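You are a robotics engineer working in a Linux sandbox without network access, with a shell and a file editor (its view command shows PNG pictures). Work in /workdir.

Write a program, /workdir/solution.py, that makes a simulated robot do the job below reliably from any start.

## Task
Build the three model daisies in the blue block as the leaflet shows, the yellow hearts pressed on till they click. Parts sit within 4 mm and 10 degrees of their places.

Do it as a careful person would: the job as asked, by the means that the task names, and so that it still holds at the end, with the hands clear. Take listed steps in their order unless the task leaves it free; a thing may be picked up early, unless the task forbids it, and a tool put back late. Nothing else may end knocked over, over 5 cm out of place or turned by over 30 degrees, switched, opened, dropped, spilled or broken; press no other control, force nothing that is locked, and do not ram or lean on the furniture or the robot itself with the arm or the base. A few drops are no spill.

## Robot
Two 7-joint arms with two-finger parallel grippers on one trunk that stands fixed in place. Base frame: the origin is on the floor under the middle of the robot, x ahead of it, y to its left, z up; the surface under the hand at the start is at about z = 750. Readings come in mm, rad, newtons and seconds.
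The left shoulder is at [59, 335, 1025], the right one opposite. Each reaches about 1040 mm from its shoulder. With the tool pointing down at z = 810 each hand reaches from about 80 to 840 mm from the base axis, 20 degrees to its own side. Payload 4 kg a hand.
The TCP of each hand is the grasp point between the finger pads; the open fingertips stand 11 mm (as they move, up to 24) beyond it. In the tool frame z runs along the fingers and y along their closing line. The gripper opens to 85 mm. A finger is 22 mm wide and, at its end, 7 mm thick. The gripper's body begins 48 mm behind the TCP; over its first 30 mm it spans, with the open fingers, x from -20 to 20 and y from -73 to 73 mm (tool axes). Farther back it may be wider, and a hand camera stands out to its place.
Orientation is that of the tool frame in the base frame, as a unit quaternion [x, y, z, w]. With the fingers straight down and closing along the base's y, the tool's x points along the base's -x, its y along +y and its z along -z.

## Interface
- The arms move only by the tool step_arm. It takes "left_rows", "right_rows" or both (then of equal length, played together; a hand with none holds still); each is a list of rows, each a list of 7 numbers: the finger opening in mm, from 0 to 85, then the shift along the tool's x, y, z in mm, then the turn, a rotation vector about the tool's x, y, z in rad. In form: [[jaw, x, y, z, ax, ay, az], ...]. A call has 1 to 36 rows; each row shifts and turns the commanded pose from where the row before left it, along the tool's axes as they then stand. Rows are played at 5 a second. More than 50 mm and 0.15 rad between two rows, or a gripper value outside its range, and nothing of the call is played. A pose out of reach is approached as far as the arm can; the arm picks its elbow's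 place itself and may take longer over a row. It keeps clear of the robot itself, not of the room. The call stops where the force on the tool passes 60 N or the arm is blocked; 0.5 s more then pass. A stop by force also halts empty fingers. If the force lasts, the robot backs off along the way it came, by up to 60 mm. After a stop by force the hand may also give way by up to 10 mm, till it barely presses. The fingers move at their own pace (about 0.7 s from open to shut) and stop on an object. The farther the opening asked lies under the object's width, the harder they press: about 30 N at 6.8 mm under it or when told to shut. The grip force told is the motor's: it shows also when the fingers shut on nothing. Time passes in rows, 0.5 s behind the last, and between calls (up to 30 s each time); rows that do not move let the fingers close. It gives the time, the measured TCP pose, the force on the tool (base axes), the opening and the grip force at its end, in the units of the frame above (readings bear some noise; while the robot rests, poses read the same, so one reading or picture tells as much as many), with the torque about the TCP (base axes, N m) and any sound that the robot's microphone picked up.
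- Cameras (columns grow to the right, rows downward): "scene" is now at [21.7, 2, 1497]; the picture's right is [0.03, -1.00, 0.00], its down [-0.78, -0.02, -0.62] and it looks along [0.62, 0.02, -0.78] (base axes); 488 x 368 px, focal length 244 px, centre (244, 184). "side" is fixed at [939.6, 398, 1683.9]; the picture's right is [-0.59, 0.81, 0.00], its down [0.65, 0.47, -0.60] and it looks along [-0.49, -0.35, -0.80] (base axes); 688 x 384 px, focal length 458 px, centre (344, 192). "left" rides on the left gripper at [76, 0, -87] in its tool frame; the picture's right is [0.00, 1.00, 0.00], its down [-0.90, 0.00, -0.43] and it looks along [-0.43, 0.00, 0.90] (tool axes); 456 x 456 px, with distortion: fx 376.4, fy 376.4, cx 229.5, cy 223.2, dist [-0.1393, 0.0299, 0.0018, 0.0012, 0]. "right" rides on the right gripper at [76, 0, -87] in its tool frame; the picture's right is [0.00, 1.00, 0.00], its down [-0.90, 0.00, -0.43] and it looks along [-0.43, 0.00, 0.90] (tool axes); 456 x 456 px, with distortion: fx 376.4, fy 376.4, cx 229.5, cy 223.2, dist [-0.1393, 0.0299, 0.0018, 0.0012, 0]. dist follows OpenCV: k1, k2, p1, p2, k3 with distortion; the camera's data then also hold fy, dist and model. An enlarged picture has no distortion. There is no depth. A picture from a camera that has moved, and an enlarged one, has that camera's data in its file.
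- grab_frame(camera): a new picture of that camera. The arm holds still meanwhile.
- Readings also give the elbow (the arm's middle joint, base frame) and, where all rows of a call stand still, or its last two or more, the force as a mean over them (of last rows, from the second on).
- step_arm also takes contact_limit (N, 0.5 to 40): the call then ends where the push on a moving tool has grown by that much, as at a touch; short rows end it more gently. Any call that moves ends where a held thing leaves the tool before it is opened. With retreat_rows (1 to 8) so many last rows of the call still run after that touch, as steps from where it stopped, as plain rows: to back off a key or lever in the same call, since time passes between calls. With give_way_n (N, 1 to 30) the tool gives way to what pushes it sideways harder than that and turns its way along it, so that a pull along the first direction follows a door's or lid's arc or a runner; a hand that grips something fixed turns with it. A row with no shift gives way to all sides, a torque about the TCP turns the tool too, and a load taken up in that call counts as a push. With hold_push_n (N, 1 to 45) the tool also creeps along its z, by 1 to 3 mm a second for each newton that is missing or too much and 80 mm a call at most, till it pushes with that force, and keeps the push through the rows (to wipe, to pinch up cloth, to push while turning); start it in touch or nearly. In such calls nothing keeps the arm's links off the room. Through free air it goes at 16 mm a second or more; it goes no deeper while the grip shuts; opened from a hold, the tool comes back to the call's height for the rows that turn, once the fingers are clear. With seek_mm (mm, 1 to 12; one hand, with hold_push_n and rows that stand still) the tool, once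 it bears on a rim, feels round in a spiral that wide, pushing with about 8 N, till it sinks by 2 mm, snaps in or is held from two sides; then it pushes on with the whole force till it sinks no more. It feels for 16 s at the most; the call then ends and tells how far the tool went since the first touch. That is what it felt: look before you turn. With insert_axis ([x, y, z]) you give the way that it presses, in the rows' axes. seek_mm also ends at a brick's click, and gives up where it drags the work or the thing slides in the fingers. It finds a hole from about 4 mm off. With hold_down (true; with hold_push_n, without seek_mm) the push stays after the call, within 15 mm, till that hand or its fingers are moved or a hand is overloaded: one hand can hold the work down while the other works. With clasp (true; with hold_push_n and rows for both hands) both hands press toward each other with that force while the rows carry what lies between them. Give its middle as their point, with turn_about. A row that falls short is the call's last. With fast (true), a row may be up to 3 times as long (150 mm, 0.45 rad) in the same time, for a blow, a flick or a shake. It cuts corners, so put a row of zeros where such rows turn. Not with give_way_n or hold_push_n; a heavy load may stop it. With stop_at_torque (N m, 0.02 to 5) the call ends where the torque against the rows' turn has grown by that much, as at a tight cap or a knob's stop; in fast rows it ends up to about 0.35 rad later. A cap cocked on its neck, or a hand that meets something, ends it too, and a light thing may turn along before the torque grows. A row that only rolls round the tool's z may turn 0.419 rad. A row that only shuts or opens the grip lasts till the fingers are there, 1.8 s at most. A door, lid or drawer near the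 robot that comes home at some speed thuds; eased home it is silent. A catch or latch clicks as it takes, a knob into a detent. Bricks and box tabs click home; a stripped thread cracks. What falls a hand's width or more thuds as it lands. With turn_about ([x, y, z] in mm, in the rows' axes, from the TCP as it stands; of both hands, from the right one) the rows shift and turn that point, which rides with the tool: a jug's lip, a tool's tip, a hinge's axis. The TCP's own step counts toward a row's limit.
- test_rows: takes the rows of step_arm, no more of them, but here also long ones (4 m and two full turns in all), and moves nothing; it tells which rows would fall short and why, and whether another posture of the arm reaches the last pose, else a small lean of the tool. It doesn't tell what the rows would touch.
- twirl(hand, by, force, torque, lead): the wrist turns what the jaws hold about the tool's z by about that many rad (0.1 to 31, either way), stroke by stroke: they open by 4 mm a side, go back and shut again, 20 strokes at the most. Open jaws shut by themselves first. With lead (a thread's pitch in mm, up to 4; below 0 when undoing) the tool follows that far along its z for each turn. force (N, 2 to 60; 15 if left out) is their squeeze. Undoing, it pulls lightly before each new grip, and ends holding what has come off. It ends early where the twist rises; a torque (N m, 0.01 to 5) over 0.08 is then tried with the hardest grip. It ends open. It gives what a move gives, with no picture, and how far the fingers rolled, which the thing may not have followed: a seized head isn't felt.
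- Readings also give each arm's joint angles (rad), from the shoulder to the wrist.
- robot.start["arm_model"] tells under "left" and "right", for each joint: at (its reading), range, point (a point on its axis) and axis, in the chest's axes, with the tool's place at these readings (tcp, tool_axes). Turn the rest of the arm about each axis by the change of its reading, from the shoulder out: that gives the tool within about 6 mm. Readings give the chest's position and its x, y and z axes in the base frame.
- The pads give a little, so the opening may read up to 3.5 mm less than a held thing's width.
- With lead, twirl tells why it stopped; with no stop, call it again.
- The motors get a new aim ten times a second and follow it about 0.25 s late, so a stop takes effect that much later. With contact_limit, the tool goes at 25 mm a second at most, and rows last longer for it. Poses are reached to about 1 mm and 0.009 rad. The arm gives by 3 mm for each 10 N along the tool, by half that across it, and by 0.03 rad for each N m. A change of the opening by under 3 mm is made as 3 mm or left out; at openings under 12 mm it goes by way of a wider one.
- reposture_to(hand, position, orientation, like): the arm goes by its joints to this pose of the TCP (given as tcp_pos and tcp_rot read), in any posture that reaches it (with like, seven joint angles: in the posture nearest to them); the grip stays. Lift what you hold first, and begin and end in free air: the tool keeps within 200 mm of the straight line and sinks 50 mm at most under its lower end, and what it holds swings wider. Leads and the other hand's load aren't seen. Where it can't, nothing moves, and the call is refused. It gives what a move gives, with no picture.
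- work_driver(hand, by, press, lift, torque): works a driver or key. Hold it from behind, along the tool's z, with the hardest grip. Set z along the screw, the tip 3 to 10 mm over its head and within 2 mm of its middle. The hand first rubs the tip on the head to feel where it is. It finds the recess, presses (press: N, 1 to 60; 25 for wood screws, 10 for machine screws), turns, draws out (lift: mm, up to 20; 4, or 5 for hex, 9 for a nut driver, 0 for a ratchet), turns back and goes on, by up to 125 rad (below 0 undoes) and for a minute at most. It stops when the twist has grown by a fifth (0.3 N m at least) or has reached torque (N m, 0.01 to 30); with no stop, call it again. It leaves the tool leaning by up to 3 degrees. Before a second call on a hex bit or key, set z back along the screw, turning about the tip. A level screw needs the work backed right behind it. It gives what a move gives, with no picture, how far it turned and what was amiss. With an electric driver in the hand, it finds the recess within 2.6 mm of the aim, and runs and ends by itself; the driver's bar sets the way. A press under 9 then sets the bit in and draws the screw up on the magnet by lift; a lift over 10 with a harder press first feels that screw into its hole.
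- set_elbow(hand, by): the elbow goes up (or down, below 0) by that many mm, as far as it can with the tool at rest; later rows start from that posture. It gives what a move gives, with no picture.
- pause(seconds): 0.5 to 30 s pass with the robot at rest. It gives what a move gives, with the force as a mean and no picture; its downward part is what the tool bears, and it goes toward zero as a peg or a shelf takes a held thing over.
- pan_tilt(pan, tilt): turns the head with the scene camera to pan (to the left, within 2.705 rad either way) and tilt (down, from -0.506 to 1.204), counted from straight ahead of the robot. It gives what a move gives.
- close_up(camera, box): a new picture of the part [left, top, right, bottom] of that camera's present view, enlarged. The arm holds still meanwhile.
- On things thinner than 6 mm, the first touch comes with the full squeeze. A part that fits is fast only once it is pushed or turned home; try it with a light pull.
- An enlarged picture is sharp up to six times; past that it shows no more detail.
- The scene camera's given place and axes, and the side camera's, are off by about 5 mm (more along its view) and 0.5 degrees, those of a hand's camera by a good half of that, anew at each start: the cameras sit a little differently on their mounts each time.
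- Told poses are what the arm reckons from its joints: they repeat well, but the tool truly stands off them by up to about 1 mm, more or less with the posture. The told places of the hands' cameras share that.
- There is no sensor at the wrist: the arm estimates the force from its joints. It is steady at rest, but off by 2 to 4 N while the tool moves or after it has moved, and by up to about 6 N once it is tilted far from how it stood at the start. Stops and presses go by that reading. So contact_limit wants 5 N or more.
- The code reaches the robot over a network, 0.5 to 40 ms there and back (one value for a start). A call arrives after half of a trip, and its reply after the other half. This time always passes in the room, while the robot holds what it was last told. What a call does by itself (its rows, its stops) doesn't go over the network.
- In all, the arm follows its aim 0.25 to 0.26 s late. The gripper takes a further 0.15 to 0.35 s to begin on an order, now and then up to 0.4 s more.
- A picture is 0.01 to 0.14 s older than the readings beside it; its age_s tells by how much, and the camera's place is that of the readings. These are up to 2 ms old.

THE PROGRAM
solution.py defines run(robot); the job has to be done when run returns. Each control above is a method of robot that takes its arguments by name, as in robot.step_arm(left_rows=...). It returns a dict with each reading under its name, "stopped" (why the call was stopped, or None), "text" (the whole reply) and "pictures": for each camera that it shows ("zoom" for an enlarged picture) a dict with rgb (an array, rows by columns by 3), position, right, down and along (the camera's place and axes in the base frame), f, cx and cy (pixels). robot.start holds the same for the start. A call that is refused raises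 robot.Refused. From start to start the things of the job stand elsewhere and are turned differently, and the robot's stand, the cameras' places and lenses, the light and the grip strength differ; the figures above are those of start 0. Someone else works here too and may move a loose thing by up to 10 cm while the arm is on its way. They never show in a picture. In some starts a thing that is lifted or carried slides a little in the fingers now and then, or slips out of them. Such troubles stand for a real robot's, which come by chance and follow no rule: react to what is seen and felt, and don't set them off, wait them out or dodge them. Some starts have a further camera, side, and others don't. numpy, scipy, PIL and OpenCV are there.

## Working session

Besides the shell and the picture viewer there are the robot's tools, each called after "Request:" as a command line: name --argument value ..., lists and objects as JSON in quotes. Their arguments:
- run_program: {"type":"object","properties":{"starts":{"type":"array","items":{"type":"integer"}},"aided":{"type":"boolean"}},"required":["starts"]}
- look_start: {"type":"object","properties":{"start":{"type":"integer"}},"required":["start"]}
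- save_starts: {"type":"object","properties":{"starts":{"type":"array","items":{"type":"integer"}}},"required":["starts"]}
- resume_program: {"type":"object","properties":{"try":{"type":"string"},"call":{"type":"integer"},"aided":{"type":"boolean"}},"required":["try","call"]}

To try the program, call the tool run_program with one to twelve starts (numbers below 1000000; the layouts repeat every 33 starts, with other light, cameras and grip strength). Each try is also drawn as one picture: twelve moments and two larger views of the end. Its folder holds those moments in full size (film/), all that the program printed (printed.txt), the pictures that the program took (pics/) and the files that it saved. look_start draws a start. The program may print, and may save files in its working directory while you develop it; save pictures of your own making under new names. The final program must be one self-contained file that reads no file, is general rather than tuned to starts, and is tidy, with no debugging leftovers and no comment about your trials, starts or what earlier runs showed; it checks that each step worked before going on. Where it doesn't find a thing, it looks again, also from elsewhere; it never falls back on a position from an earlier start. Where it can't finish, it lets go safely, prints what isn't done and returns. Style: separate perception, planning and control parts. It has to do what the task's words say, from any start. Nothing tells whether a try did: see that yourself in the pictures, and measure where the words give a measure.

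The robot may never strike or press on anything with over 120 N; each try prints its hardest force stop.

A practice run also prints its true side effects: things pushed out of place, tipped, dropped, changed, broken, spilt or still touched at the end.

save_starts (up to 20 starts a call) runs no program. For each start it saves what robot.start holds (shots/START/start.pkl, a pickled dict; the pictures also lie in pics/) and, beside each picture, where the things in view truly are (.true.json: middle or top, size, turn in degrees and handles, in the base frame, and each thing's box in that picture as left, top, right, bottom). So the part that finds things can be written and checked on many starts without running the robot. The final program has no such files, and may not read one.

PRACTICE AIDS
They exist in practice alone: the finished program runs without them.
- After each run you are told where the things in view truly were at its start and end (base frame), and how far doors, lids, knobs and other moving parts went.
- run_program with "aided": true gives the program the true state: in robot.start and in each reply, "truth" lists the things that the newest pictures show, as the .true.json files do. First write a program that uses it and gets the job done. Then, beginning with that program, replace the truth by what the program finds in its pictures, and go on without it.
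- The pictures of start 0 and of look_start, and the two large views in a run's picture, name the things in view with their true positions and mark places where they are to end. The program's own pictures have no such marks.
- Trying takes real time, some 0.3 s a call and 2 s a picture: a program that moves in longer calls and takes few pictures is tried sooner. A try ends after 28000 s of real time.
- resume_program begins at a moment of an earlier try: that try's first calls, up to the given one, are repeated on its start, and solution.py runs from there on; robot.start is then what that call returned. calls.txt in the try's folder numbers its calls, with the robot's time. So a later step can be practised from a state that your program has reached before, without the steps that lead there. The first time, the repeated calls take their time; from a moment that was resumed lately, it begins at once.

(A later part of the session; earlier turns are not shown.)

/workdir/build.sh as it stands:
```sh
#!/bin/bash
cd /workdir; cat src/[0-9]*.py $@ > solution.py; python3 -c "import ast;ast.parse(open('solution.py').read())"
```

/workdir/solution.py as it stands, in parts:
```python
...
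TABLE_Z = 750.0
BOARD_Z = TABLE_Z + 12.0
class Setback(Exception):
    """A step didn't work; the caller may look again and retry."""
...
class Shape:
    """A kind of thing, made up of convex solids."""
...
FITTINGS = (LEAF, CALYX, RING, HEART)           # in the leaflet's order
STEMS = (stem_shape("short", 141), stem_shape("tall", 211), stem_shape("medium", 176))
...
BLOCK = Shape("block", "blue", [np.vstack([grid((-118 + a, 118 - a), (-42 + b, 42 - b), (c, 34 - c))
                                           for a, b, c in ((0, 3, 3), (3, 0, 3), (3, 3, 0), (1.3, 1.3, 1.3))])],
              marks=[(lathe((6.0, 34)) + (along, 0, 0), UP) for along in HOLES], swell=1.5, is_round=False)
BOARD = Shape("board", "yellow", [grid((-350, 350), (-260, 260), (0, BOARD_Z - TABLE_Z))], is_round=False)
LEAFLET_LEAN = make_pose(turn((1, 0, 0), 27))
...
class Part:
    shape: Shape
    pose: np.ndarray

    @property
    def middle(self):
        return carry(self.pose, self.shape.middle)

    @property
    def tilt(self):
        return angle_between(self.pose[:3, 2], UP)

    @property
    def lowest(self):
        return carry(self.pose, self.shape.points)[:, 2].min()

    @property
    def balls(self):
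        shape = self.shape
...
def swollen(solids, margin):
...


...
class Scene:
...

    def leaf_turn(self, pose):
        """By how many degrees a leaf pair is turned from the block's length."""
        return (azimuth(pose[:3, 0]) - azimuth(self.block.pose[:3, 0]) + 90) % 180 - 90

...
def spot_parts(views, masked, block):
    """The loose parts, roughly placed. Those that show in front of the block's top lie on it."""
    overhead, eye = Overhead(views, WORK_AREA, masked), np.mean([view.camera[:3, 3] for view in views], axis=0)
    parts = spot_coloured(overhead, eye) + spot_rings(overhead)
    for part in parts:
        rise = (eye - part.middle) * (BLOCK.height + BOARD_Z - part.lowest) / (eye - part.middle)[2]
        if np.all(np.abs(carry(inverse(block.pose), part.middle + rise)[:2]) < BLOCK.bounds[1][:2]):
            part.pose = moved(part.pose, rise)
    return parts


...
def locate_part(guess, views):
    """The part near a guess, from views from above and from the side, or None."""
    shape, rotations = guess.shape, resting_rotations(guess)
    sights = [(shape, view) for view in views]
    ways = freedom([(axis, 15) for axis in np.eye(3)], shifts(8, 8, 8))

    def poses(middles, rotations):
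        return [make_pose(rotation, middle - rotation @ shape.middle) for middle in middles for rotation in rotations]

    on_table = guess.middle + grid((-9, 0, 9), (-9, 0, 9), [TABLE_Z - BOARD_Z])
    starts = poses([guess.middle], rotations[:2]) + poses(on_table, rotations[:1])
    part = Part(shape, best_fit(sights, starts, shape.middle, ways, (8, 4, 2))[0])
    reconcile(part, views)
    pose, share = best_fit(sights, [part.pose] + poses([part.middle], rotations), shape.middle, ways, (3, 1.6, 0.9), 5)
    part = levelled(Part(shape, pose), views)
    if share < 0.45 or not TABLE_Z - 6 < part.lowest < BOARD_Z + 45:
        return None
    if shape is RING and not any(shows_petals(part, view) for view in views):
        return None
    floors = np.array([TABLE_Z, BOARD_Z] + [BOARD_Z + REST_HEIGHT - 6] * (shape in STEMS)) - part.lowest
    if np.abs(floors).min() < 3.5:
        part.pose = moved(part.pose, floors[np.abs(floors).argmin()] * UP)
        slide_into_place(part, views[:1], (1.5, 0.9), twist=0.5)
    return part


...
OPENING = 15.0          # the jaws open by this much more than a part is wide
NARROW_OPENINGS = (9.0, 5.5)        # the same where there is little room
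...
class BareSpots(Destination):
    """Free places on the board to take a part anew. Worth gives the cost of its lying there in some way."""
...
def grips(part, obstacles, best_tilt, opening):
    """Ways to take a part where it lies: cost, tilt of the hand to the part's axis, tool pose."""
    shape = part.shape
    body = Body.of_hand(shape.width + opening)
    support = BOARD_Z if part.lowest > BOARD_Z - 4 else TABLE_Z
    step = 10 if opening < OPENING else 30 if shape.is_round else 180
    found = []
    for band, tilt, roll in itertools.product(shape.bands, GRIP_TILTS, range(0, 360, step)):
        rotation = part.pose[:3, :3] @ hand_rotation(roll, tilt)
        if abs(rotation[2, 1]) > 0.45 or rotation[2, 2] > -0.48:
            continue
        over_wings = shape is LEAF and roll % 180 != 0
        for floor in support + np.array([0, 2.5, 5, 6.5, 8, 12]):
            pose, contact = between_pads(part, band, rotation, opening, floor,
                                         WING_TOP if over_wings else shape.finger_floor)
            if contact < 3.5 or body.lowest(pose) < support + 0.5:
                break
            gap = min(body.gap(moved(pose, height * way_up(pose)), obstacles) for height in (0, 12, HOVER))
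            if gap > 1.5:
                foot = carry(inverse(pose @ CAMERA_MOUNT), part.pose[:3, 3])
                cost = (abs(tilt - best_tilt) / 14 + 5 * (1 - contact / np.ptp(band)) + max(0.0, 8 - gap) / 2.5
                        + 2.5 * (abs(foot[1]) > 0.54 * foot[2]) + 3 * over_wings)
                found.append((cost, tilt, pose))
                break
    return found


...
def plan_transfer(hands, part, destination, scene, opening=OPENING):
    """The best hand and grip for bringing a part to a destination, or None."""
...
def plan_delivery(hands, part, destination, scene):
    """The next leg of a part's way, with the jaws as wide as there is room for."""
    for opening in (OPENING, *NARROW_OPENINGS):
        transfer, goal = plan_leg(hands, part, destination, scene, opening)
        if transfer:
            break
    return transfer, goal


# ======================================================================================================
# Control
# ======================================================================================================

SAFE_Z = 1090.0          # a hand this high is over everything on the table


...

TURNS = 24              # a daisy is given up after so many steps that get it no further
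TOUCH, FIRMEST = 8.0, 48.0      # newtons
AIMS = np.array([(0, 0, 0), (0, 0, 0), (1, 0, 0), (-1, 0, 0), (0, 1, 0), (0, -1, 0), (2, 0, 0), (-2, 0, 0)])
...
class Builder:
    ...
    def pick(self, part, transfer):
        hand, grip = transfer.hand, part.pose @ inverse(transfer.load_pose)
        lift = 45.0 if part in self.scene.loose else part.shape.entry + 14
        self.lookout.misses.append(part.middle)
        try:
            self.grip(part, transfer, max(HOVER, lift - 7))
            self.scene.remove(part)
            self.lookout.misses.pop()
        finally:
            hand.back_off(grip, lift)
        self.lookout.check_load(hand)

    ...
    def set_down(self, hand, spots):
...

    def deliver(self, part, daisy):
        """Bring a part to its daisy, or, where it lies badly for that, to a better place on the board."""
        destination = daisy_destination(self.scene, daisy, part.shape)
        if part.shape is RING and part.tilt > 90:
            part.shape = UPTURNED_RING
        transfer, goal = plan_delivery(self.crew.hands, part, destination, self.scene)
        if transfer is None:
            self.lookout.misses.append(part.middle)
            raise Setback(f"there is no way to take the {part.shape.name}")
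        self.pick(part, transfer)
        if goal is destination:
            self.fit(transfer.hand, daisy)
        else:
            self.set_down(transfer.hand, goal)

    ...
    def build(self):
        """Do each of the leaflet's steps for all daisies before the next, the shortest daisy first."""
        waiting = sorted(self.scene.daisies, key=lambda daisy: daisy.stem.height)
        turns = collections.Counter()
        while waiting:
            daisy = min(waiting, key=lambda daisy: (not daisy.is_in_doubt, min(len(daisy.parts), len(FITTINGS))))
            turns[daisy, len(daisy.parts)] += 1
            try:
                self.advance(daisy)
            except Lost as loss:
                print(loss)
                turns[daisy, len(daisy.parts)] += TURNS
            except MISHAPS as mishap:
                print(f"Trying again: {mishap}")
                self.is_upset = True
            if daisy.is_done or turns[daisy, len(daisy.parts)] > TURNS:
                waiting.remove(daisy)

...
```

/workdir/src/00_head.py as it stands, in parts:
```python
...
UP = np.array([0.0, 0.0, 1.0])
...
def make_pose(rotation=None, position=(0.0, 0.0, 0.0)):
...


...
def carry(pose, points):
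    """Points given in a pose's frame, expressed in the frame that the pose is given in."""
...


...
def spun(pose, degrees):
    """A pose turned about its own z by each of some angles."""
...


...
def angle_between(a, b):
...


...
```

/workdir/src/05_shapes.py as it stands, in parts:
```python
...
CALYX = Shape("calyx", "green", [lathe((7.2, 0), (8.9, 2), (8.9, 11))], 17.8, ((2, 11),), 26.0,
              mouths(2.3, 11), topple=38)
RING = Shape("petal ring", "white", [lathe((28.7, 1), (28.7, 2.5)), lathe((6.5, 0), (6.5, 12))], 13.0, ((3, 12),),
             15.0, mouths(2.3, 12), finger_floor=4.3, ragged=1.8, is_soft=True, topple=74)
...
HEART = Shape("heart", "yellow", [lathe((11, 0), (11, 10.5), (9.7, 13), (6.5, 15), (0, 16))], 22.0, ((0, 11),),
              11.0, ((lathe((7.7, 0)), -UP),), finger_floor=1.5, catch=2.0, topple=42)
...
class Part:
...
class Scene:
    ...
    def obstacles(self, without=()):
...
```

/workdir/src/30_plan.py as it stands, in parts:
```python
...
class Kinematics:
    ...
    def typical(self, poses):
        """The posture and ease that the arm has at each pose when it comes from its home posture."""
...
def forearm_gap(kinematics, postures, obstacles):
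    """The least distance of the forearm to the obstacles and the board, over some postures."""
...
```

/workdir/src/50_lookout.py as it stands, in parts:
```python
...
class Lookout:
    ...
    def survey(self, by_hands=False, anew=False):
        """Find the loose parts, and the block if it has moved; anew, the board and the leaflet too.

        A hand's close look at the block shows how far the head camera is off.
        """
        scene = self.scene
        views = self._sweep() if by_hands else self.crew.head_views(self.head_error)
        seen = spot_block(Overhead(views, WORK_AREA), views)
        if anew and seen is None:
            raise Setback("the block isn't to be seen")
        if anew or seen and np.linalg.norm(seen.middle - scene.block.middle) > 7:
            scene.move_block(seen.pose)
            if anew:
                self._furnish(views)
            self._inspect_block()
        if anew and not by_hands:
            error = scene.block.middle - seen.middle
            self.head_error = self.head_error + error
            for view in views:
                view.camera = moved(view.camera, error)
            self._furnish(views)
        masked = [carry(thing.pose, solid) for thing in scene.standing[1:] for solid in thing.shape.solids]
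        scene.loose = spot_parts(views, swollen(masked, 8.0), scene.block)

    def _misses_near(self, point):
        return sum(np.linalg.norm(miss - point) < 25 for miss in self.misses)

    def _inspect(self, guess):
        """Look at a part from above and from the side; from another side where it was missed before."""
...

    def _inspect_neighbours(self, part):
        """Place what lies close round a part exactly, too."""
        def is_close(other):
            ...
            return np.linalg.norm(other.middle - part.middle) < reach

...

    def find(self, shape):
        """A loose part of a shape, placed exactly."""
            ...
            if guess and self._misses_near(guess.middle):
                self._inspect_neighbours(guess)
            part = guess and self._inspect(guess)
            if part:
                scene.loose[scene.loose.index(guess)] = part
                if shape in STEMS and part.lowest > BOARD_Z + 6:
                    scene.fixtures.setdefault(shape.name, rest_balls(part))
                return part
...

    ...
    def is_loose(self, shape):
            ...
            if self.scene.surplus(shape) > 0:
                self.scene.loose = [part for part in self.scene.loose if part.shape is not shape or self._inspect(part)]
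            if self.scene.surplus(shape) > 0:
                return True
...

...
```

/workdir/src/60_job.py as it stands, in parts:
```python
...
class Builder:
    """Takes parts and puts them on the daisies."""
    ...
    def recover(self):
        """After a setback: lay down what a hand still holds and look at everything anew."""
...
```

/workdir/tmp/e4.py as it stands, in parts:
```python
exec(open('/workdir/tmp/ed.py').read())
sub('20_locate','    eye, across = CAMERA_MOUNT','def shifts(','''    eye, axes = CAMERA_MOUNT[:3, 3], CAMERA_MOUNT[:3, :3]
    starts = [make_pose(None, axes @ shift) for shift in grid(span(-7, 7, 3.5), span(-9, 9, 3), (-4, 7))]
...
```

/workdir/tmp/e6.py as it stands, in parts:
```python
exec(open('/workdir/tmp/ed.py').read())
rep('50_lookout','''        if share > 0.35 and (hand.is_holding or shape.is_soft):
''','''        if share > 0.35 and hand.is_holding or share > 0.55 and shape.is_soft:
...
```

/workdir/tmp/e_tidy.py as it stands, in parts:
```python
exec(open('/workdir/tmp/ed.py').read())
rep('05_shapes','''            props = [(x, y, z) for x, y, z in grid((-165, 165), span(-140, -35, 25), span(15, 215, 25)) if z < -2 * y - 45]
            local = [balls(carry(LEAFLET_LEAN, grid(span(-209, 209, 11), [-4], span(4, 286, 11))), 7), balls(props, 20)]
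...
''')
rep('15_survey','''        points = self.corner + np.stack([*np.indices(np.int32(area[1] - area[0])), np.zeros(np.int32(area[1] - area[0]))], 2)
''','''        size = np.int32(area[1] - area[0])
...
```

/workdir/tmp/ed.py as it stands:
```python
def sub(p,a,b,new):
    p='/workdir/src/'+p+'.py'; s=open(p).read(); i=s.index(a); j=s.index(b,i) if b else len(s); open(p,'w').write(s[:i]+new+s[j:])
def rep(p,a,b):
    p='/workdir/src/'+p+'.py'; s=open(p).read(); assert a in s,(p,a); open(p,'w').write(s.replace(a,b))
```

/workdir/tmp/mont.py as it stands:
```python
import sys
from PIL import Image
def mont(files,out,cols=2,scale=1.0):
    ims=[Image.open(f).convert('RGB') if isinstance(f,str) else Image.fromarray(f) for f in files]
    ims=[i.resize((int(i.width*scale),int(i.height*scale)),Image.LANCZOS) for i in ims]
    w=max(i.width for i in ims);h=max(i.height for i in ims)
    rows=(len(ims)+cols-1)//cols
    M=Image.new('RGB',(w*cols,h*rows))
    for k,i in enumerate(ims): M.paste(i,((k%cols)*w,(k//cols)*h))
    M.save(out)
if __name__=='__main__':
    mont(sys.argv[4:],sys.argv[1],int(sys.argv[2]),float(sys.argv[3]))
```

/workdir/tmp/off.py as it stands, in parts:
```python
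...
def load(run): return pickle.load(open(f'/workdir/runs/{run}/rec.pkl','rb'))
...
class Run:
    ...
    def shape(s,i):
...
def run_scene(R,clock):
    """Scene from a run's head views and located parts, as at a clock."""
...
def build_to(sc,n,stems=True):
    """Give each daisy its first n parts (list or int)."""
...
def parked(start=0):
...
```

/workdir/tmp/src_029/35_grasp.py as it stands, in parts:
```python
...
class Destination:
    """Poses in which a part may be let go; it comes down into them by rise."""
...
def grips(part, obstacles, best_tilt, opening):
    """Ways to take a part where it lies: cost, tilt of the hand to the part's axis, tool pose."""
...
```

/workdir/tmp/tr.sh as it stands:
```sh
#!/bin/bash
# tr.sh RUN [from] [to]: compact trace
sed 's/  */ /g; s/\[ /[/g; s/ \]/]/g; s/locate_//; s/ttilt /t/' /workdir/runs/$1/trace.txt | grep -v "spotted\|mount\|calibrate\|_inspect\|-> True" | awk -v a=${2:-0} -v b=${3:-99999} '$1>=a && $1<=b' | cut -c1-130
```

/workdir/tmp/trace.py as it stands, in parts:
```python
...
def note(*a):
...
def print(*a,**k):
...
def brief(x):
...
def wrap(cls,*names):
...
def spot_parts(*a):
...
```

View /workdir/tmp/m.png

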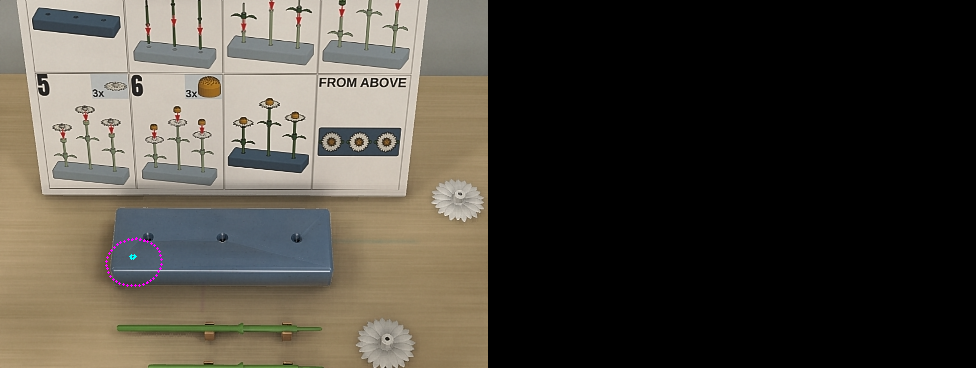

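```bash
cd /workdir; cp -r src tmp/src_035; cat > tmp/e7.py <<'EOF'
exec(open('/workdir/tmp/ed.py').read())
rep('05_shapes','''    @property
    def balls(self):
''','''    @property
    def is_on_block(self):
        return self.lowest > BOARD_Z + BLOCK.height - 9

    @property
    def balls(self):
''')
rep('05_shapes','''    def leaf_turn(self, pose):
''','''    def neighbours(self, part):
        """The loose fittings that may keep the fingers from a part, the nearest first."""
        gaps = {other: np.linalg.norm(other.middle - part.middle) - other.shape.radius
                for other in self.loose if other is not part and other.shape not in STEMS}
        return sorted((other for other in gaps if gaps[other] < 45), key=gaps.get)

    def leaf_turn(self, pose):
''')
rep('50_lookout','''        scene.loose = spot_parts(views, swollen(masked, 8.0), scene.block)

    def _misses_near''','''        scene.loose = spot_parts(views, swollen(masked, 8.0), scene.block)
        for guess in [part for part in scene.loose if part.is_on_block]:        # its glaze can look like a ring
            self.pin_down(guess)

    def _misses_near''')
sub('50_lookout','    def _inspect_neighbours','    def find(','''    def pin_down(self, guess):
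        """Place a loose part exactly and return it, or forget it if it isn't there."""
        part, index = self._inspect(guess), self.scene.loose.index(guess)
        self.scene.loose[index:index + 1] = [part] if part else []
        return part

''')
rep('50_lookout','''                self._inspect_neighbours(guess)
            part = guess and self._inspect(guess)
            if part:
                scene.loose[scene.loose.index(guess)] = part
                if shape in STEMS and part.lowest > BOARD_Z + 6:
''','''                for other in scene.neighbours(guess):
                    self.pin_down(other)
            part = guess and self.pin_down(guess)
            if part:
                if shape in STEMS and part.lowest > BOARD_Z + 6 and not part.is_on_block:
''')
rep('50_lookout','''                self.scene.loose = [part for part in self.scene.loose if part.shape is not shape or self._inspect(part)]
''','''                for guess in [part for part in self.scene.loose if part.shape is shape]:
                    self.pin_down(guess)
''')
s=open('/workdir/src/50_lookout.py').read().replace('_misses_near','misses_near'); open('/workdir/src/50_lookout.py','w').write(s)
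rep('35_grasp','''    return transfer, goal
''','''    return transfer, goal


def plan_removal(hands, part, scene):
    """The transfer that takes a part out of the way, or None, and the bare places that it may go to."""
    spots = BareSpots(scene, part.shape)
    transfers = (plan_transfer(hands, part, spots, scene, opening) for opening in (OPENING, *NARROW_OPENINGS))
    return next(filter(None, transfers), None), spots
''')
rep('60_job','''    def deliver(self, part, daisy):
''','''    def clear_way(self, part):
        """Lay aside another part that lies on the block or hard by this one."""
        on_block = [other for other in self.scene.loose if other.is_on_block and other is not part]
        for guess in dict.fromkeys(on_block + self.scene.neighbours(part)):
            other = self.lookout.pin_down(guess)
            transfer, spots = plan_removal(self.crew.hands, other, self.scene) if other else (None, None)
            if transfer:
                self.pick(other, transfer)
                return self.set_down(transfer.hand, spots)

    def deliver(self, part, daisy):
''')
rep('60_job','''            self.lookout.misses.append(part.middle)
            raise Setback(f"there is no way''','''            self.lookout.misses.append(part.middle)
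            if self.lookout.misses_near(part.middle) > 1:
                self.clear_way(part)
            raise Setback(f"there is no way''')
rep('60_job','''        """Do each of the leaflet's steps for all daisies before the next, the shortest daisy first."""
        waiting = sorted(self.scene.daisies, key=lambda daisy: daisy.stem.height)
        turns = collections.Counter()
        while waiting:
            daisy = min(waiting, key=lambda daisy: (not daisy.is_in_doubt, min(len(daisy.parts), len(FITTINGS))))
''','''        """Do each of the leaflet's steps for all daisies before the next, the shortest daisy first.

        A daisy that is stuck lets the others go ahead, which clears the board for it.
        """
        waiting = sorted(self.scene.daisies, key=lambda daisy: daisy.stem.height)
        turns = collections.Counter()

        def rank(daisy):
            step = min(len(daisy.parts), len(FITTINGS))
            return not daisy.is_in_doubt, step + turns[daisy, len(daisy.parts)] // PATIENCE

        while waiting:
            daisy = min(waiting, key=rank)
''')
rep('60_job','''TURNS = 24              # a daisy is given up after so many steps that get it no further
''','''PATIENCE, TURNS = 8, 32         # after so many moves that get it no further, a daisy has to wait, or is given up
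''')
EOF
python3 tmp/e7.py; ./build.sh; python3 tmp/lint.py; awk 'length>120' solution.py; sed -n '/^PATIENCE/,/^class Builder/p' solution.py; grep -n "_inspect\|misses_near" tmp/trace.py tmp/dev5.py | cut -c1-160; cat tmp/dev5.py | cut -c1-220
```

```text
unused local options load_pose
2315 'builder.doubts.values()) or "All three daisies are built.")\n'
PATIENCE, TURNS = 8, 32         # after so many moves that get it no further, a daisy has to wait, or is given up
TOUCH, FIRMEST = 8.0, 48.0      # newtons
AIMS = np.array([(0, 0, 0), (0, 0, 0), (1, 0, 0), (-1, 0, 0), (0, 1, 0), (0, -1, 0), (2, 0, 0), (-2, 0, 0)])
FEELERS = [np.zeros(3)] + [radius * heading(yaw + 33 * radius) for radius, yaw in grid((0.9, 1.8), (0, 180, 90, 270))]
MISHAPS = (Setback, ValueError, IndexError, cv2.error)      # a picture that shows nothing may also upset a fit


class Builder:
tmp/trace.py:59:wrap(Lookout,'calibrate','survey','_inspect','check_part','check_load','check_place','check_fitted','find','is_loose')

# dev: upset some parts first (by start), then do the job
_prepare=Builder.prepare
def prepare(self):
    _prepare(self); sc=self.scene
    here=np.array(self.link.robot.start['left_tcp_pos'])
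    which=[s for s in (8,10,12) if np.abs(np.array(pickle.load(open(f'/workdir/shots/{s}/start.pkl','rb'))['left_tcp_pos'])-here).max()<1 and np.abs(np.array(pickle.load(open(f'/workdir/shots/{s}/start.pkl','rb'))['right
    for shape in {8:[RING,LEAF],10:[STEMS[0],CALYX,LEAF],12:[RING,STEMS[1],RING]}.get(which[0] if which else None,[]):
      try:
        part=self.lookout.find(shape)
        if shape is RING: part.shape=UPTURNED_RING
        later=copy.copy(sc); later.loose=[p for p in sc.loose if p is not part]
        spots=BareSpots(later,part.shape,lambda p:0.0 if p.tilt>170 or shape in STEMS else np.inf)
        tr=plan_transfer(self.crew.hands,part,spots,sc); note('UPSET',shape.name,tr and brief(tr))
        if tr:
            if shape is RING: sc.loose.remove(part); sc.loose.append(part)
            self.pick(part,tr); self.set_down(tr.hand,spots)
      except Setback: self.recover()
    self.lookout.survey(); note('UPSET DONE',[(t['name'][6:10],t['centre'],t['tilt']) for t in STATE['truth'] if t['tilt']>30])
Builder.prepare=prepare
```

```bash
cd /workdir; cat > tmp/dev7.py <<'EOF'

# dev: lay real blockers first (by start), then do the job
wrap(Builder,'clear_way')
_prepare=Builder.prepare
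def prepare(self):
    _prepare(self); sc=self.scene; st=self.link.robot.start
    def same(s):
        o=pickle.load(open(f'/workdir/shots/{s}/start.pkl','rb')); return all(np.abs(np.array(o[k])-st[k]).max()<1 for k in ('left_tcp_pos','right_tcp_pos'))
    which=next((s for s in (8,12) if same(s)),None)
    jobs={8:[(RING,lambda:carry(sc.block.pose,(72,3,34)))],
          12:[(HEART,lambda:carry(sc.block.pose,(-80,9,34))),(CALYX,lambda:carry(sc.block.pose,(6,-4,34)))]}.get(which,[])
    for shape,where in jobs:
      for _ in range(3):
        try:
            part=self.lookout.find(shape)
            dest=Destination(spun(make_pose(None,where()),range(0,360,15)),25.0,[sc.block])
            tr=plan_transfer(self.crew.hands,part,dest,sc); note('BLOCKER',shape.name,tr and brief(tr))
            if tr: self.pick(part,tr); self.set_down(tr.hand,dest)
            break
        except Setback: self.recover()
    if jobs: self.lookout.survey(); note('BLOCKER DONE',[(t['name'][6:10],t['centre'],t['tilt']) for t in STATE['truth'] if t['centre'][2]>790])
Builder.prepare=prepare
EOF
./build.sh tmp/trace.py tmp/dev7.py
```

```text
(no output)
```

Request:
run_program --starts '[22,8,12]' --aided true

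```text
start 22: the program ran to its end; ended at 1399 s after 710 calls; force stops 0; side effects: none; picture: runs/036_start22/film.png
truly, at the start (base frame, mm): stoneware flower block middle [495.0, 20.0, 779.0], turned -90.0 degrees; short daisy stem middle [304.0, -14.0, 778.0], turned 0.0 degrees; daisy leaf pair middle [390.0, 387.0, 763.0], turned -46.0 degrees; daisy calyx middle [314.0, 117.0, 768.0], turned -108.0 degrees; daisy petal ring middle [347.0, -334.0, 767.0], turned 35.0 degrees; tall daisy stem middle [394.0, 22.0, 778.0], turned 0.0 degrees; daisy leaf pair middle [263.0, 184.0, 769.0], turned 97.0 degrees; daisy calyx middle [323.0, 294.0, 768.0], turned -91.0 degrees; daisy petal ring middle [385.0, -151.0, 768.0], turned -117.0 degrees; medium daisy stem middle [349.0, 4.0, 778.0], turned 0.0 degrees; daisy leaf pair middle [502.0, 304.0, 769.0], turned -152.0 degrees; daisy calyx middle [278.0, 313.0, 768.0], turned 101.0 degrees; daisy petal ring middle [573.0, -251.0, 768.0], turned 157.0 degrees; daisy heart middle [296.0, -212.0, 770.0], turned -35.0 degrees; daisy heart middle [308.0, -128.0, 770.0], turned 32.0 degrees; daisy heart middle [431.0, -300.0, 770.0], turned -55.0 degrees
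truly, at the end (base frame, mm): stoneware flower block middle [495.0, 20.0, 779.0], turned -90.0 degrees; short daisy stem middle [495.0, 100.0, 839.0], turned 13.0 degrees; daisy leaf pair middle [495.0, 20.0, 905.0], turned 89.0 degrees; daisy calyx middle [495.0, 20.0, 959.0], turned 111.0 degrees; daisy petal ring middle [495.0, 20.0, 970.0], turned -173.0 degrees; tall daisy stem middle [495.0, 20.0, 874.0], turned 29.0 degrees; daisy leaf pair middle [495.0, 100.0, 835.0], turned -91.0 degrees; daisy calyx middle [495.0, -60.0, 924.0], turned 76.0 degrees; daisy petal ring middle [495.0, -60.0, 935.0], turned -172.0 degrees; medium daisy stem middle [495.0, -60.0, 856.0], turned 60.0 degrees; daisy leaf pair middle [494.0, -60.0, 870.0], turned -89.0 degrees; daisy calyx middle [496.0, 100.0, 889.0], turned -23.0 degrees; daisy petal ring middle [496.0, 100.0, 900.0], turned 6.0 degrees; daisy heart middle [495.0, 100.0, 906.0], turned 26.0 degrees; daisy heart middle [495.0, -60.0, 941.0], turned -57.0 degrees; daisy heart middle [495.0, 20.0, 976.0], turned -83.0 degrees
Trying again: the left hand stopped in row 5 (left hand): the held thing left the tool; the commanded pose is now the measured one
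Trying again: there is no way to take the leaf pair
Trying again: the left hand stopped in row 5 (left hand): the held thing left the tool; the commanded pose is now the measured one
All three daisies are built.

start 8: the program ran to its end; ended at 1290 s after 675 calls; force stops 0; side effects: none; picture: runs/036_start8/film.png
truly, at the start (base frame, mm): stoneware flower block middle [495.0, 20.0, 779.0], turned -90.0 degrees; short daisy stem middle [304.0, -13.0, 778.0], turned 0.0 degrees; daisy leaf pair middle [263.0, 248.0, 769.0], turned -146.0 degrees; daisy calyx middle [549.0, 339.0, 768.0], turned 91.0 degrees; daisy petal ring middle [292.0, -143.0, 768.0], turned -26.0 degrees; tall daisy stem middle [394.0, 22.0, 778.0], turned 0.0 degrees; daisy leaf pair middle [420.0, 346.0, 769.0], turned -33.0 degrees; daisy calyx middle [447.0, 205.0, 768.0], turned 38.0 degrees; daisy petal ring middle [410.0, -165.0, 768.0], turned -90.0 degrees; medium daisy stem middle [349.0, 4.0, 778.0], turned 0.0 degrees; daisy leaf pair middle [523.0, 275.0, 769.0], turned 84.0 degrees; daisy calyx middle [341.0, 138.0, 768.0], turned 156.0 degrees; daisy petal ring middle [519.0, -184.0, 768.0], turned 26.0 degrees; daisy heart middle [360.0, -312.0, 770.0], turned -20.0 degrees; daisy heart middle [466.0, -273.0, 770.0], turned -123.0 degrees; daisy heart middle [435.0, -316.0, 770.0], turned -4.0 degrees
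truly, at the end (base frame, mm): stoneware flower block middle [495.0, 20.0, 779.0], turned -90.0 degrees; short daisy stem middle [495.0, 100.0, 839.0], turned 90.0 degrees; daisy leaf pair middle [494.0, 20.0, 905.0], turned -90.0 degrees; daisy calyx middle [495.0, 100.0, 889.0], turned 40.0 degrees; daisy petal ring middle [494.0, 20.0, 970.0], turned 130.0 degrees; tall daisy stem middle [494.0, 20.0, 874.0], turned 30.0 degrees; daisy leaf pair middle [494.0, 100.0, 835.0], turned 90.0 degrees; daisy calyx middle [495.0, -59.0, 924.0], turned 173.0 degrees; daisy petal ring middle [494.0, 100.0, 900.0], turned 119.0 degrees; medium daisy stem middle [495.0, -60.0, 856.0], turned 61.0 degrees; daisy leaf pair middle [495.0, -60.0, 870.0], turned 90.0 degrees; daisy calyx middle [495.0, 21.0, 959.0], turned 21.0 degrees; daisy petal ring middle [495.0, -59.0, 935.0], turned -99.0 degrees; daisy heart middle [494.0, 21.0, 976.0], turned 22.0 degrees; daisy heart middle [495.0, -60.0, 941.0], turned 28.0 degrees; daisy heart middle [495.0, 100.0, 906.0], turned 19.0 degrees
Trying again: there is no way to take the short stem
Trying again: there is no way to take the short stem
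Trying again: the petal ring isn't in the right hand
All three daisies are built.

start 12: the program ran to its end; ended at 3089 s after 1015 calls; force stops 0; side effects: none; picture: runs/036_start12/film.png
truly, at the start (base frame, mm): stoneware flower block middle [445.0, 20.0, 779.0], turned -90.0 degrees; short daisy stem middle [254.0, -13.0, 778.0], turned 0.0 degrees; daisy leaf pair middle [259.0, 141.0, 769.0], turned 50.0 degrees; daisy calyx middle [451.0, 166.0, 768.0], turned 45.0 degrees; daisy petal ring middle [306.0, -332.0, 768.0], turned 153.0 degrees; tall daisy stem middle [344.0, 22.0, 778.0], turned 0.0 degrees; daisy leaf pair middle [287.0, 225.0, 769.0], turned -96.0 degrees; daisy calyx middle [383.0, 266.0, 768.0], turned 35.0 degrees; daisy petal ring middle [215.0, -292.0, 768.0], turned 12.0 degrees; medium daisy stem middle [299.0, 4.0, 778.0], turned 0.0 degrees; daisy leaf pair middle [328.0, 208.0, 769.0], turned 83.0 degrees; daisy calyx middle [229.0, 203.0, 768.0], turned -58.0 degrees; daisy petal ring middle [455.0, -165.0, 768.0], turned -90.0 degrees; daisy heart middle [295.0, -195.0, 770.0], turned -134.0 degrees; daisy heart middle [215.0, -165.0, 770.0], turned 90.0 degrees; daisy heart middle [252.0, -111.0, 770.0], turned 167.0 degrees
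truly, at the end (base frame, mm): stoneware flower block middle [445.0, 20.0, 779.0], turned -90.0 degrees; short daisy stem middle [445.0, 100.0, 839.0], turned -128.0 degrees; daisy leaf pair middle [259.0, 141.0, 769.0], turned 50.0 degrees; daisy calyx middle [449.0, 25.0, 802.0], turned 10.0 degrees; daisy petal ring middle [445.0, -60.0, 935.0], turned -120.0 degrees; tall daisy stem middle [344.0, 22.0, 778.0], turned 0.0 degrees; daisy leaf pair middle [445.0, -60.0, 870.0], turned 91.0 degrees; daisy calyx middle [446.0, 100.0, 889.0], turned -85.0 degrees; daisy petal ring middle [215.0, -292.0, 768.0], turned 12.0 degrees; medium daisy stem middle [445.0, -60.0, 856.0], turned 65.0 degrees; daisy leaf pair middle [446.0, 100.0, 835.0], turned 90.0 degrees; daisy calyx middle [445.0, -59.0, 924.0], turned 151.0 degrees; daisy petal ring middle [446.0, 100.0, 900.0], turned 166.0 degrees; daisy heart middle [445.0, 100.0, 906.0], turned -69.0 degrees; daisy heart middle [445.0, -60.0, 941.0], turned 162.0 degrees; daisy heart middle [252.0, -111.0, 770.0], turned 167.0 degrees
Trying again: there is no way to take the medium stem
Trying again: there is no way to take the medium stem
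Trying again: there is no way to take the medium stem
Trying again: there is no way to take the tall stem
Trying again: there is no way to take the tall stem
Trying again: there is no way to take the tall stem
Trying again: there is no way to take the tall stem
Trying again: there is no way to take the tall stem
Trying again: there is no way to take the tall stem
Trying again: there is no way to take the tall stem
Trying again: there is no way to take the tall stem
Trying again: there is no way to take the calyx
Trying again: there is no way to take the tall stem
Trying again: there is no way to take the tall stem
Trying again: there is no way to take the tall stem
Trying again: there is no way to take the tall stem
Trying again: the fingers missed the petal ring
Trying again: there is no way to take the tall stem
Trying again: there is no way to take the tall stem
Trying again: there is no way to take the tall stem
Trying again: there is no way to take the tall stem
Trying again: there is no way to take the tall stem
Not done: the daisy with the tall stem, from the tall stem on.
```

```bash
cd /workdir; tmp/tr.sh 036_start12 | grep "BLOCKER\|clear_way\|SETBACK\|pick\|deliver" | sed -n 1,26p | cut -c1-110; cat > tmp/a12.py <<'EOF'
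exec(open('/workdir/tmp/off.py').read())
R=Run('036_start12'); sc=run_scene(R,30); hands=parked(12); build_to(sc,[1,0,1])
f=[f for f in R.fits if f['name']=='locate_part' and f['shape']=='calyx' and f['after'] is not None and f['after'][2,3]>790]
print([(round(x['clock']),x['after'][:3,3].round(1),round(angle_between(x['after'][:3,2],UP))) for x in f][:4])
part=Part(CALYX,f[3]['after']); sc.loose.append(part); ob=sc.obstacles(without=[part])
for op in (15,9,5.5):
    G=grips(part,ob,33,op); print(op,len(G),sorted({t for c,t,p in G}))
    if G:
        P=np.array([p for c,t,p in G])
        for h in hands:
            po,e=h.kinematics.typical(P); print('  ',h.side,(e>0.12).sum(),sum(forearm_gap(h.kinematics,q[None],ob)>15 for q in po[e>0.12]))
print(plan_removal(hands,part,sc)[0])
EOF
python3 tmp/a12.py
```

```text
 54.0 BLOCKER heart left cost 2.2 tilt 33
 54.0 pick heart@[293.8 -194.9 770.] left cost 2.2 tilt 33 
 90.0 BLOCKER calyx right cost 2.7 tilt 14
 90.0 pick calyx@[450.9 165.3 767.5] right cost 2.7 tilt 14 
 150.6 BLOCKER DONE [('caly', [449.0, 25.0, 802.0], 0), ('hear', [435.0, -60.0, 804.0], 0)]
 175.0 deliver short stem@[253.3 -1. 778.] short #96
 175.0 pick short stem@[253.3 -1. 778.] left cost 10.6 tilt 62 
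 222.8 deliver short stem@[345.9 -221.9 768.2] short #117
 222.8 pick short stem@[345.9 -221.9 768.2] left cost 5.9 tilt -65 
 269.7 deliver medium stem@[300.4 17.7 778.] medium #144
 269.7 SETBACK there is no way to take the medium stem
 354.0 deliver medium stem@[298.7 17. 778.] medium #171
 354.0 clear_way medium stem@[298.7 17. 778.] 
 435.5 SETBACK there is no way to take the medium stem
 516.1 deliver medium stem@[299. 16.5 778.] medium #211
 516.1 clear_way medium stem@[299. 16.5 778.] 
 589.7 pick heart@[434.6 -59.5 802.7] left cost 6.5 tilt 42 
 624.7 SETBACK there is no way to take the medium stem
 654.2 deliver medium stem@[299. 17. 778.] medium #256
 654.2 pick medium stem@[299. 17. 778.] left cost 3.0 tilt -45 
 716.6 deliver tall stem@[343.8 33.6 778.] tall #290
 716.6 SETBACK there is no way to take the tall stem
 777.2 deliver tall stem@[343.9 34.9 778.2] tall #311
 777.2 clear_way tall stem@[343.9 34.9 778.2] 
 813.7 SETBACK there is no way to take the tall stem
 872.0 deliver tall stem@[343.7 33.8 777.9] tall #336
[(135, array([449.6,  25. , 795.1]), 0), (316, array([448.8,  24.9, 795.7]), 0), (390, array([449.9,  25.5, 794.9]), 0), (482, array([448.4,  24.8, 795.7]), 0)]
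15 0 []
9 0 []
5.5 0 []
None
```

```bash
cd /workdir; cat > tmp/e8.py <<'EOF'
exec(open('/workdir/tmp/ed.py').read())
rep('05_shapes','''        return self.lowest > BOARD_Z + BLOCK.height - 9
''','''        return self.lowest > BLOCK_TOP - 9
''')
rep('05_shapes','''BOARD = Shape("board"''','''BLOCK_TOP = BOARD_Z + BLOCK.height
BOARD = Shape("board"''')
rep('35_grasp','''    support = BOARD_Z if part.lowest > BOARD_Z - 4 else TABLE_Z
''','''    support = BLOCK_TOP if part.is_on_block else BOARD_Z if part.lowest > BOARD_Z - 4 else TABLE_Z
''')
rep('20_locate','''    floors = np.array([TABLE_Z, BOARD_Z] + [''','''    floors = np.array([TABLE_Z, BOARD_Z, BLOCK_TOP] + [''')
rep('20_locate','''part.lowest < BOARD_Z + 45:''','''part.lowest < BLOCK_TOP + 11:''')
rep('15_survey','''(BLOCK.height + BOARD_Z - part.lowest)''','''(BLOCK_TOP - part.lowest)''')
EOF
python3 tmp/e8.py; ./build.sh; python3 tmp/lint.py; awk 'length>120' solution.py; timeout 500 python3 tmp/a12.py | cut -c1-200 | head -14; tmp/tr.sh 036_start22 | grep -B7 -A14 "no way to take" | cut -c1-120;  tmp/tr.sh 036_start12 | grep -B4 "no way to take the calyx" | cut -c1-120
```

```text
unused local options load_pose
2316 'builder.doubts.values()) or "All three daisies are built.")\n'
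[(135, array([449.6,  25. , 795.1]), 0), (316, array([448.8,  24.9, 795.7]), 0), (390, array([449.9,  25.5, 794.9]), 0), (482, array([448.4,  24.8, 795.7]), 0)]
15 41 [-45, -32, -20, -8, 4, 14, 24, 33, 42, 52]
   left 40 37
   right 37 36
9 122 [-45, -32, -20, -8, 4, 14, 24, 33, 42, 52]
   left 116 110
   right 109 107
5.5 122 [-45, -32, -20, -8, 4, 14, 24, 33, 42, 52]
   left 116 110
   right 109 107
Transfer(cost=np.float64(4.5874555818906915), hand=<__main__.Hand object at 0x7fab63295590>, load_pose=array([[  0.  ,   0.84,   0.54, -11.54],
       [  1.  ,  -0.  ,   0.  ,  -0.  ],
       [  0.  ,   0.54,  -0.84,  26.95],
       [  0.  ,   0.  ,   0.  ,   1.  ]]), opening=15.0)
 283.7 -> False
 287.2 load s 0.93 d [0. -0. 0.] turn 0.0 tilt 0.6 | err [-0.6 -0.6 -1.8] t0 [31]
 287.2 block s 0.72 d [-4.1 1. 0.] turn 0.9 tilt 0.0 | err [-5.2 -0.5 0.] t0 [32]
 296.1 feel TOUCH off [0.4 -0.5 7.6] F [-0.1 0.6 1.3]
 311.4 fitted s 0.84 0.84 d [-0.3 -0.5 -2.9] turn 1.5 tilt 1.5 | err [0.6 -0.3 -2.9] t1 [33]
 320.0 part s 0.95 1.08 d [-1.9 5.1 -5.9] turn 17.3 tilt 14.4 | err [-0.4 1.7 0.1] t15 [34]
 320.0 deliver leaf pair@[389.6 388.7 763.1] short #189
 320.0 SETBACK there is no way to take the leaf pair
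 320.0 recover 
 320.0 survey 
 369.6 part s 0.94 0.97 d [-5.1 0.5 0.] turn 0.3 tilt 0.0 | err [-1.4 0.5 0.] t0 [35]
 369.6 deliver leaf pair@[261.6 184.5 769.] short #202
 369.6 pick leaf pair@[261.6 184.5 769.] left cost 10.1 tilt 14 
 406.5 relocate s 1.07 d [0.2 -0.7 0.] turn 0.0 tilt 0.0 | err [-1.2 -0.2 0.] t0 [36]
 412.0 width 13.1 18.3
 413.8 load s 0.96 d [0.7 -0.2 0.4] turn 6.2 tilt 0.6 | err [-1.3 -0.3 -0.7] t2 [37]
 419.9 load s 1.07 d [0.4 -0. -0.2] turn 0.8 tilt 3.0 | err [0.6 -0.2 0.5] t3 [38]
 419.9 stem s 0.96 d [-6.4 -0.9 0.2] turn 3.4 tilt 0.3 [39]
 433.0 feel TOUCH off [1.7 -1. 10.2] F [-0.8 -0.6 2.3]
 444.9 fitted s 0.74 0.78 d [0.7 0.7 -2.2] turn 2.2 tilt 2.0 | err [-0. 0.5 -2.7] t2 [40]
 454.3 part s 0.92 1.06 d [-1.3 3. 0.] turn 0.5 tilt 0.0 | err [-0.2 0.9 0.] t0 [41]
 454.3 deliver leaf pair@[501.8 304.9 769.] medium #231
1513.4 survey 
1563.0 part s 1.15 1.15 d [-2.6 -1. 0.] turn 12.1 tilt 0.0 | err [-0.7 0.2 -0.5] t0 [76]
1575.6 part s 1.13 1.13 d [2.3 0.1 -2.4] turn 2.8 tilt 0.0 | err [1.5 0.3 -2.9] t0 [77]
1575.6 deliver calyx@[450.5 25.3 799.1] short #520
1575.6 SETBACK there is no way to take the calyx
```

```bash
cd /workdir && ./build.sh && wc -l solution.py && python3 tmp/lint.py; md5sum solution.py; ls
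```

```text
2315 solution.py
unused local options load_pose
2316 'builder.doubts.values()) or "All three daisies are built.")\n'
675ef30fe25a39e501e9256d6071e594  solution.py
build.sh
pics
runs
shots
solution.py
src
start0
tmp
```

```bash
cd /workdir && grep -n "load_pose" solution.py | head -20; cp solution.py tmp/solution_037.py; grep -n -i -E "truth|open\(|start [0-9]|run 0|debug|TODO" solution.py | head
```

```text
853:def locate_load(shape, tool, load_pose, view):
856:    pose = tool @ load_pose
857:    grip = carry(inverse(load_pose), PAD_MIDDLE) * UP
1062:    def of_hand(cls, opening, load=None, load_pose=None):
1066:        return cls(boxes + [load.bounds], [np.eye(4)] * len(boxes) + [load_pose])
1209:    def options(self, load_pose):
1213:    def aiming_pose(self, placement, load_pose):
1216:        camera_ahead = forward @ placement[:3, :3] @ (CAMERA_MOUNT - load_pose)[:3, 3]
1268:    def _leans(self, load_pose):
1273:            part = Part(self.shape, tool @ load_pose)
1280:    def options(self, load_pose):
1282:        for (cost, rotation), yaw, rank in itertools.product(self._leans(load_pose), range(0, 360, 30), range(3)):
1295:def best_placement(hand, shape, load_pose, destination, scene, carried=None, strict=True):
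1300:    holding = Body.of_hand(shape.width, shape, load_pose)
1302:    poses, costs = destination.options(load_pose)
1303:    poses = poses @ inverse(load_pose)
1310:    aiming_poses = [destination.aiming_pose(pose, load_pose) for pose in poses]
1412:    """A hand takes a part, with the part at load_pose in the tool's frame and the jaws wider than it by opening."""
1415:    load_pose: np.ndarray
1438:            load_pose = inverse(pose) @ part.pose
```

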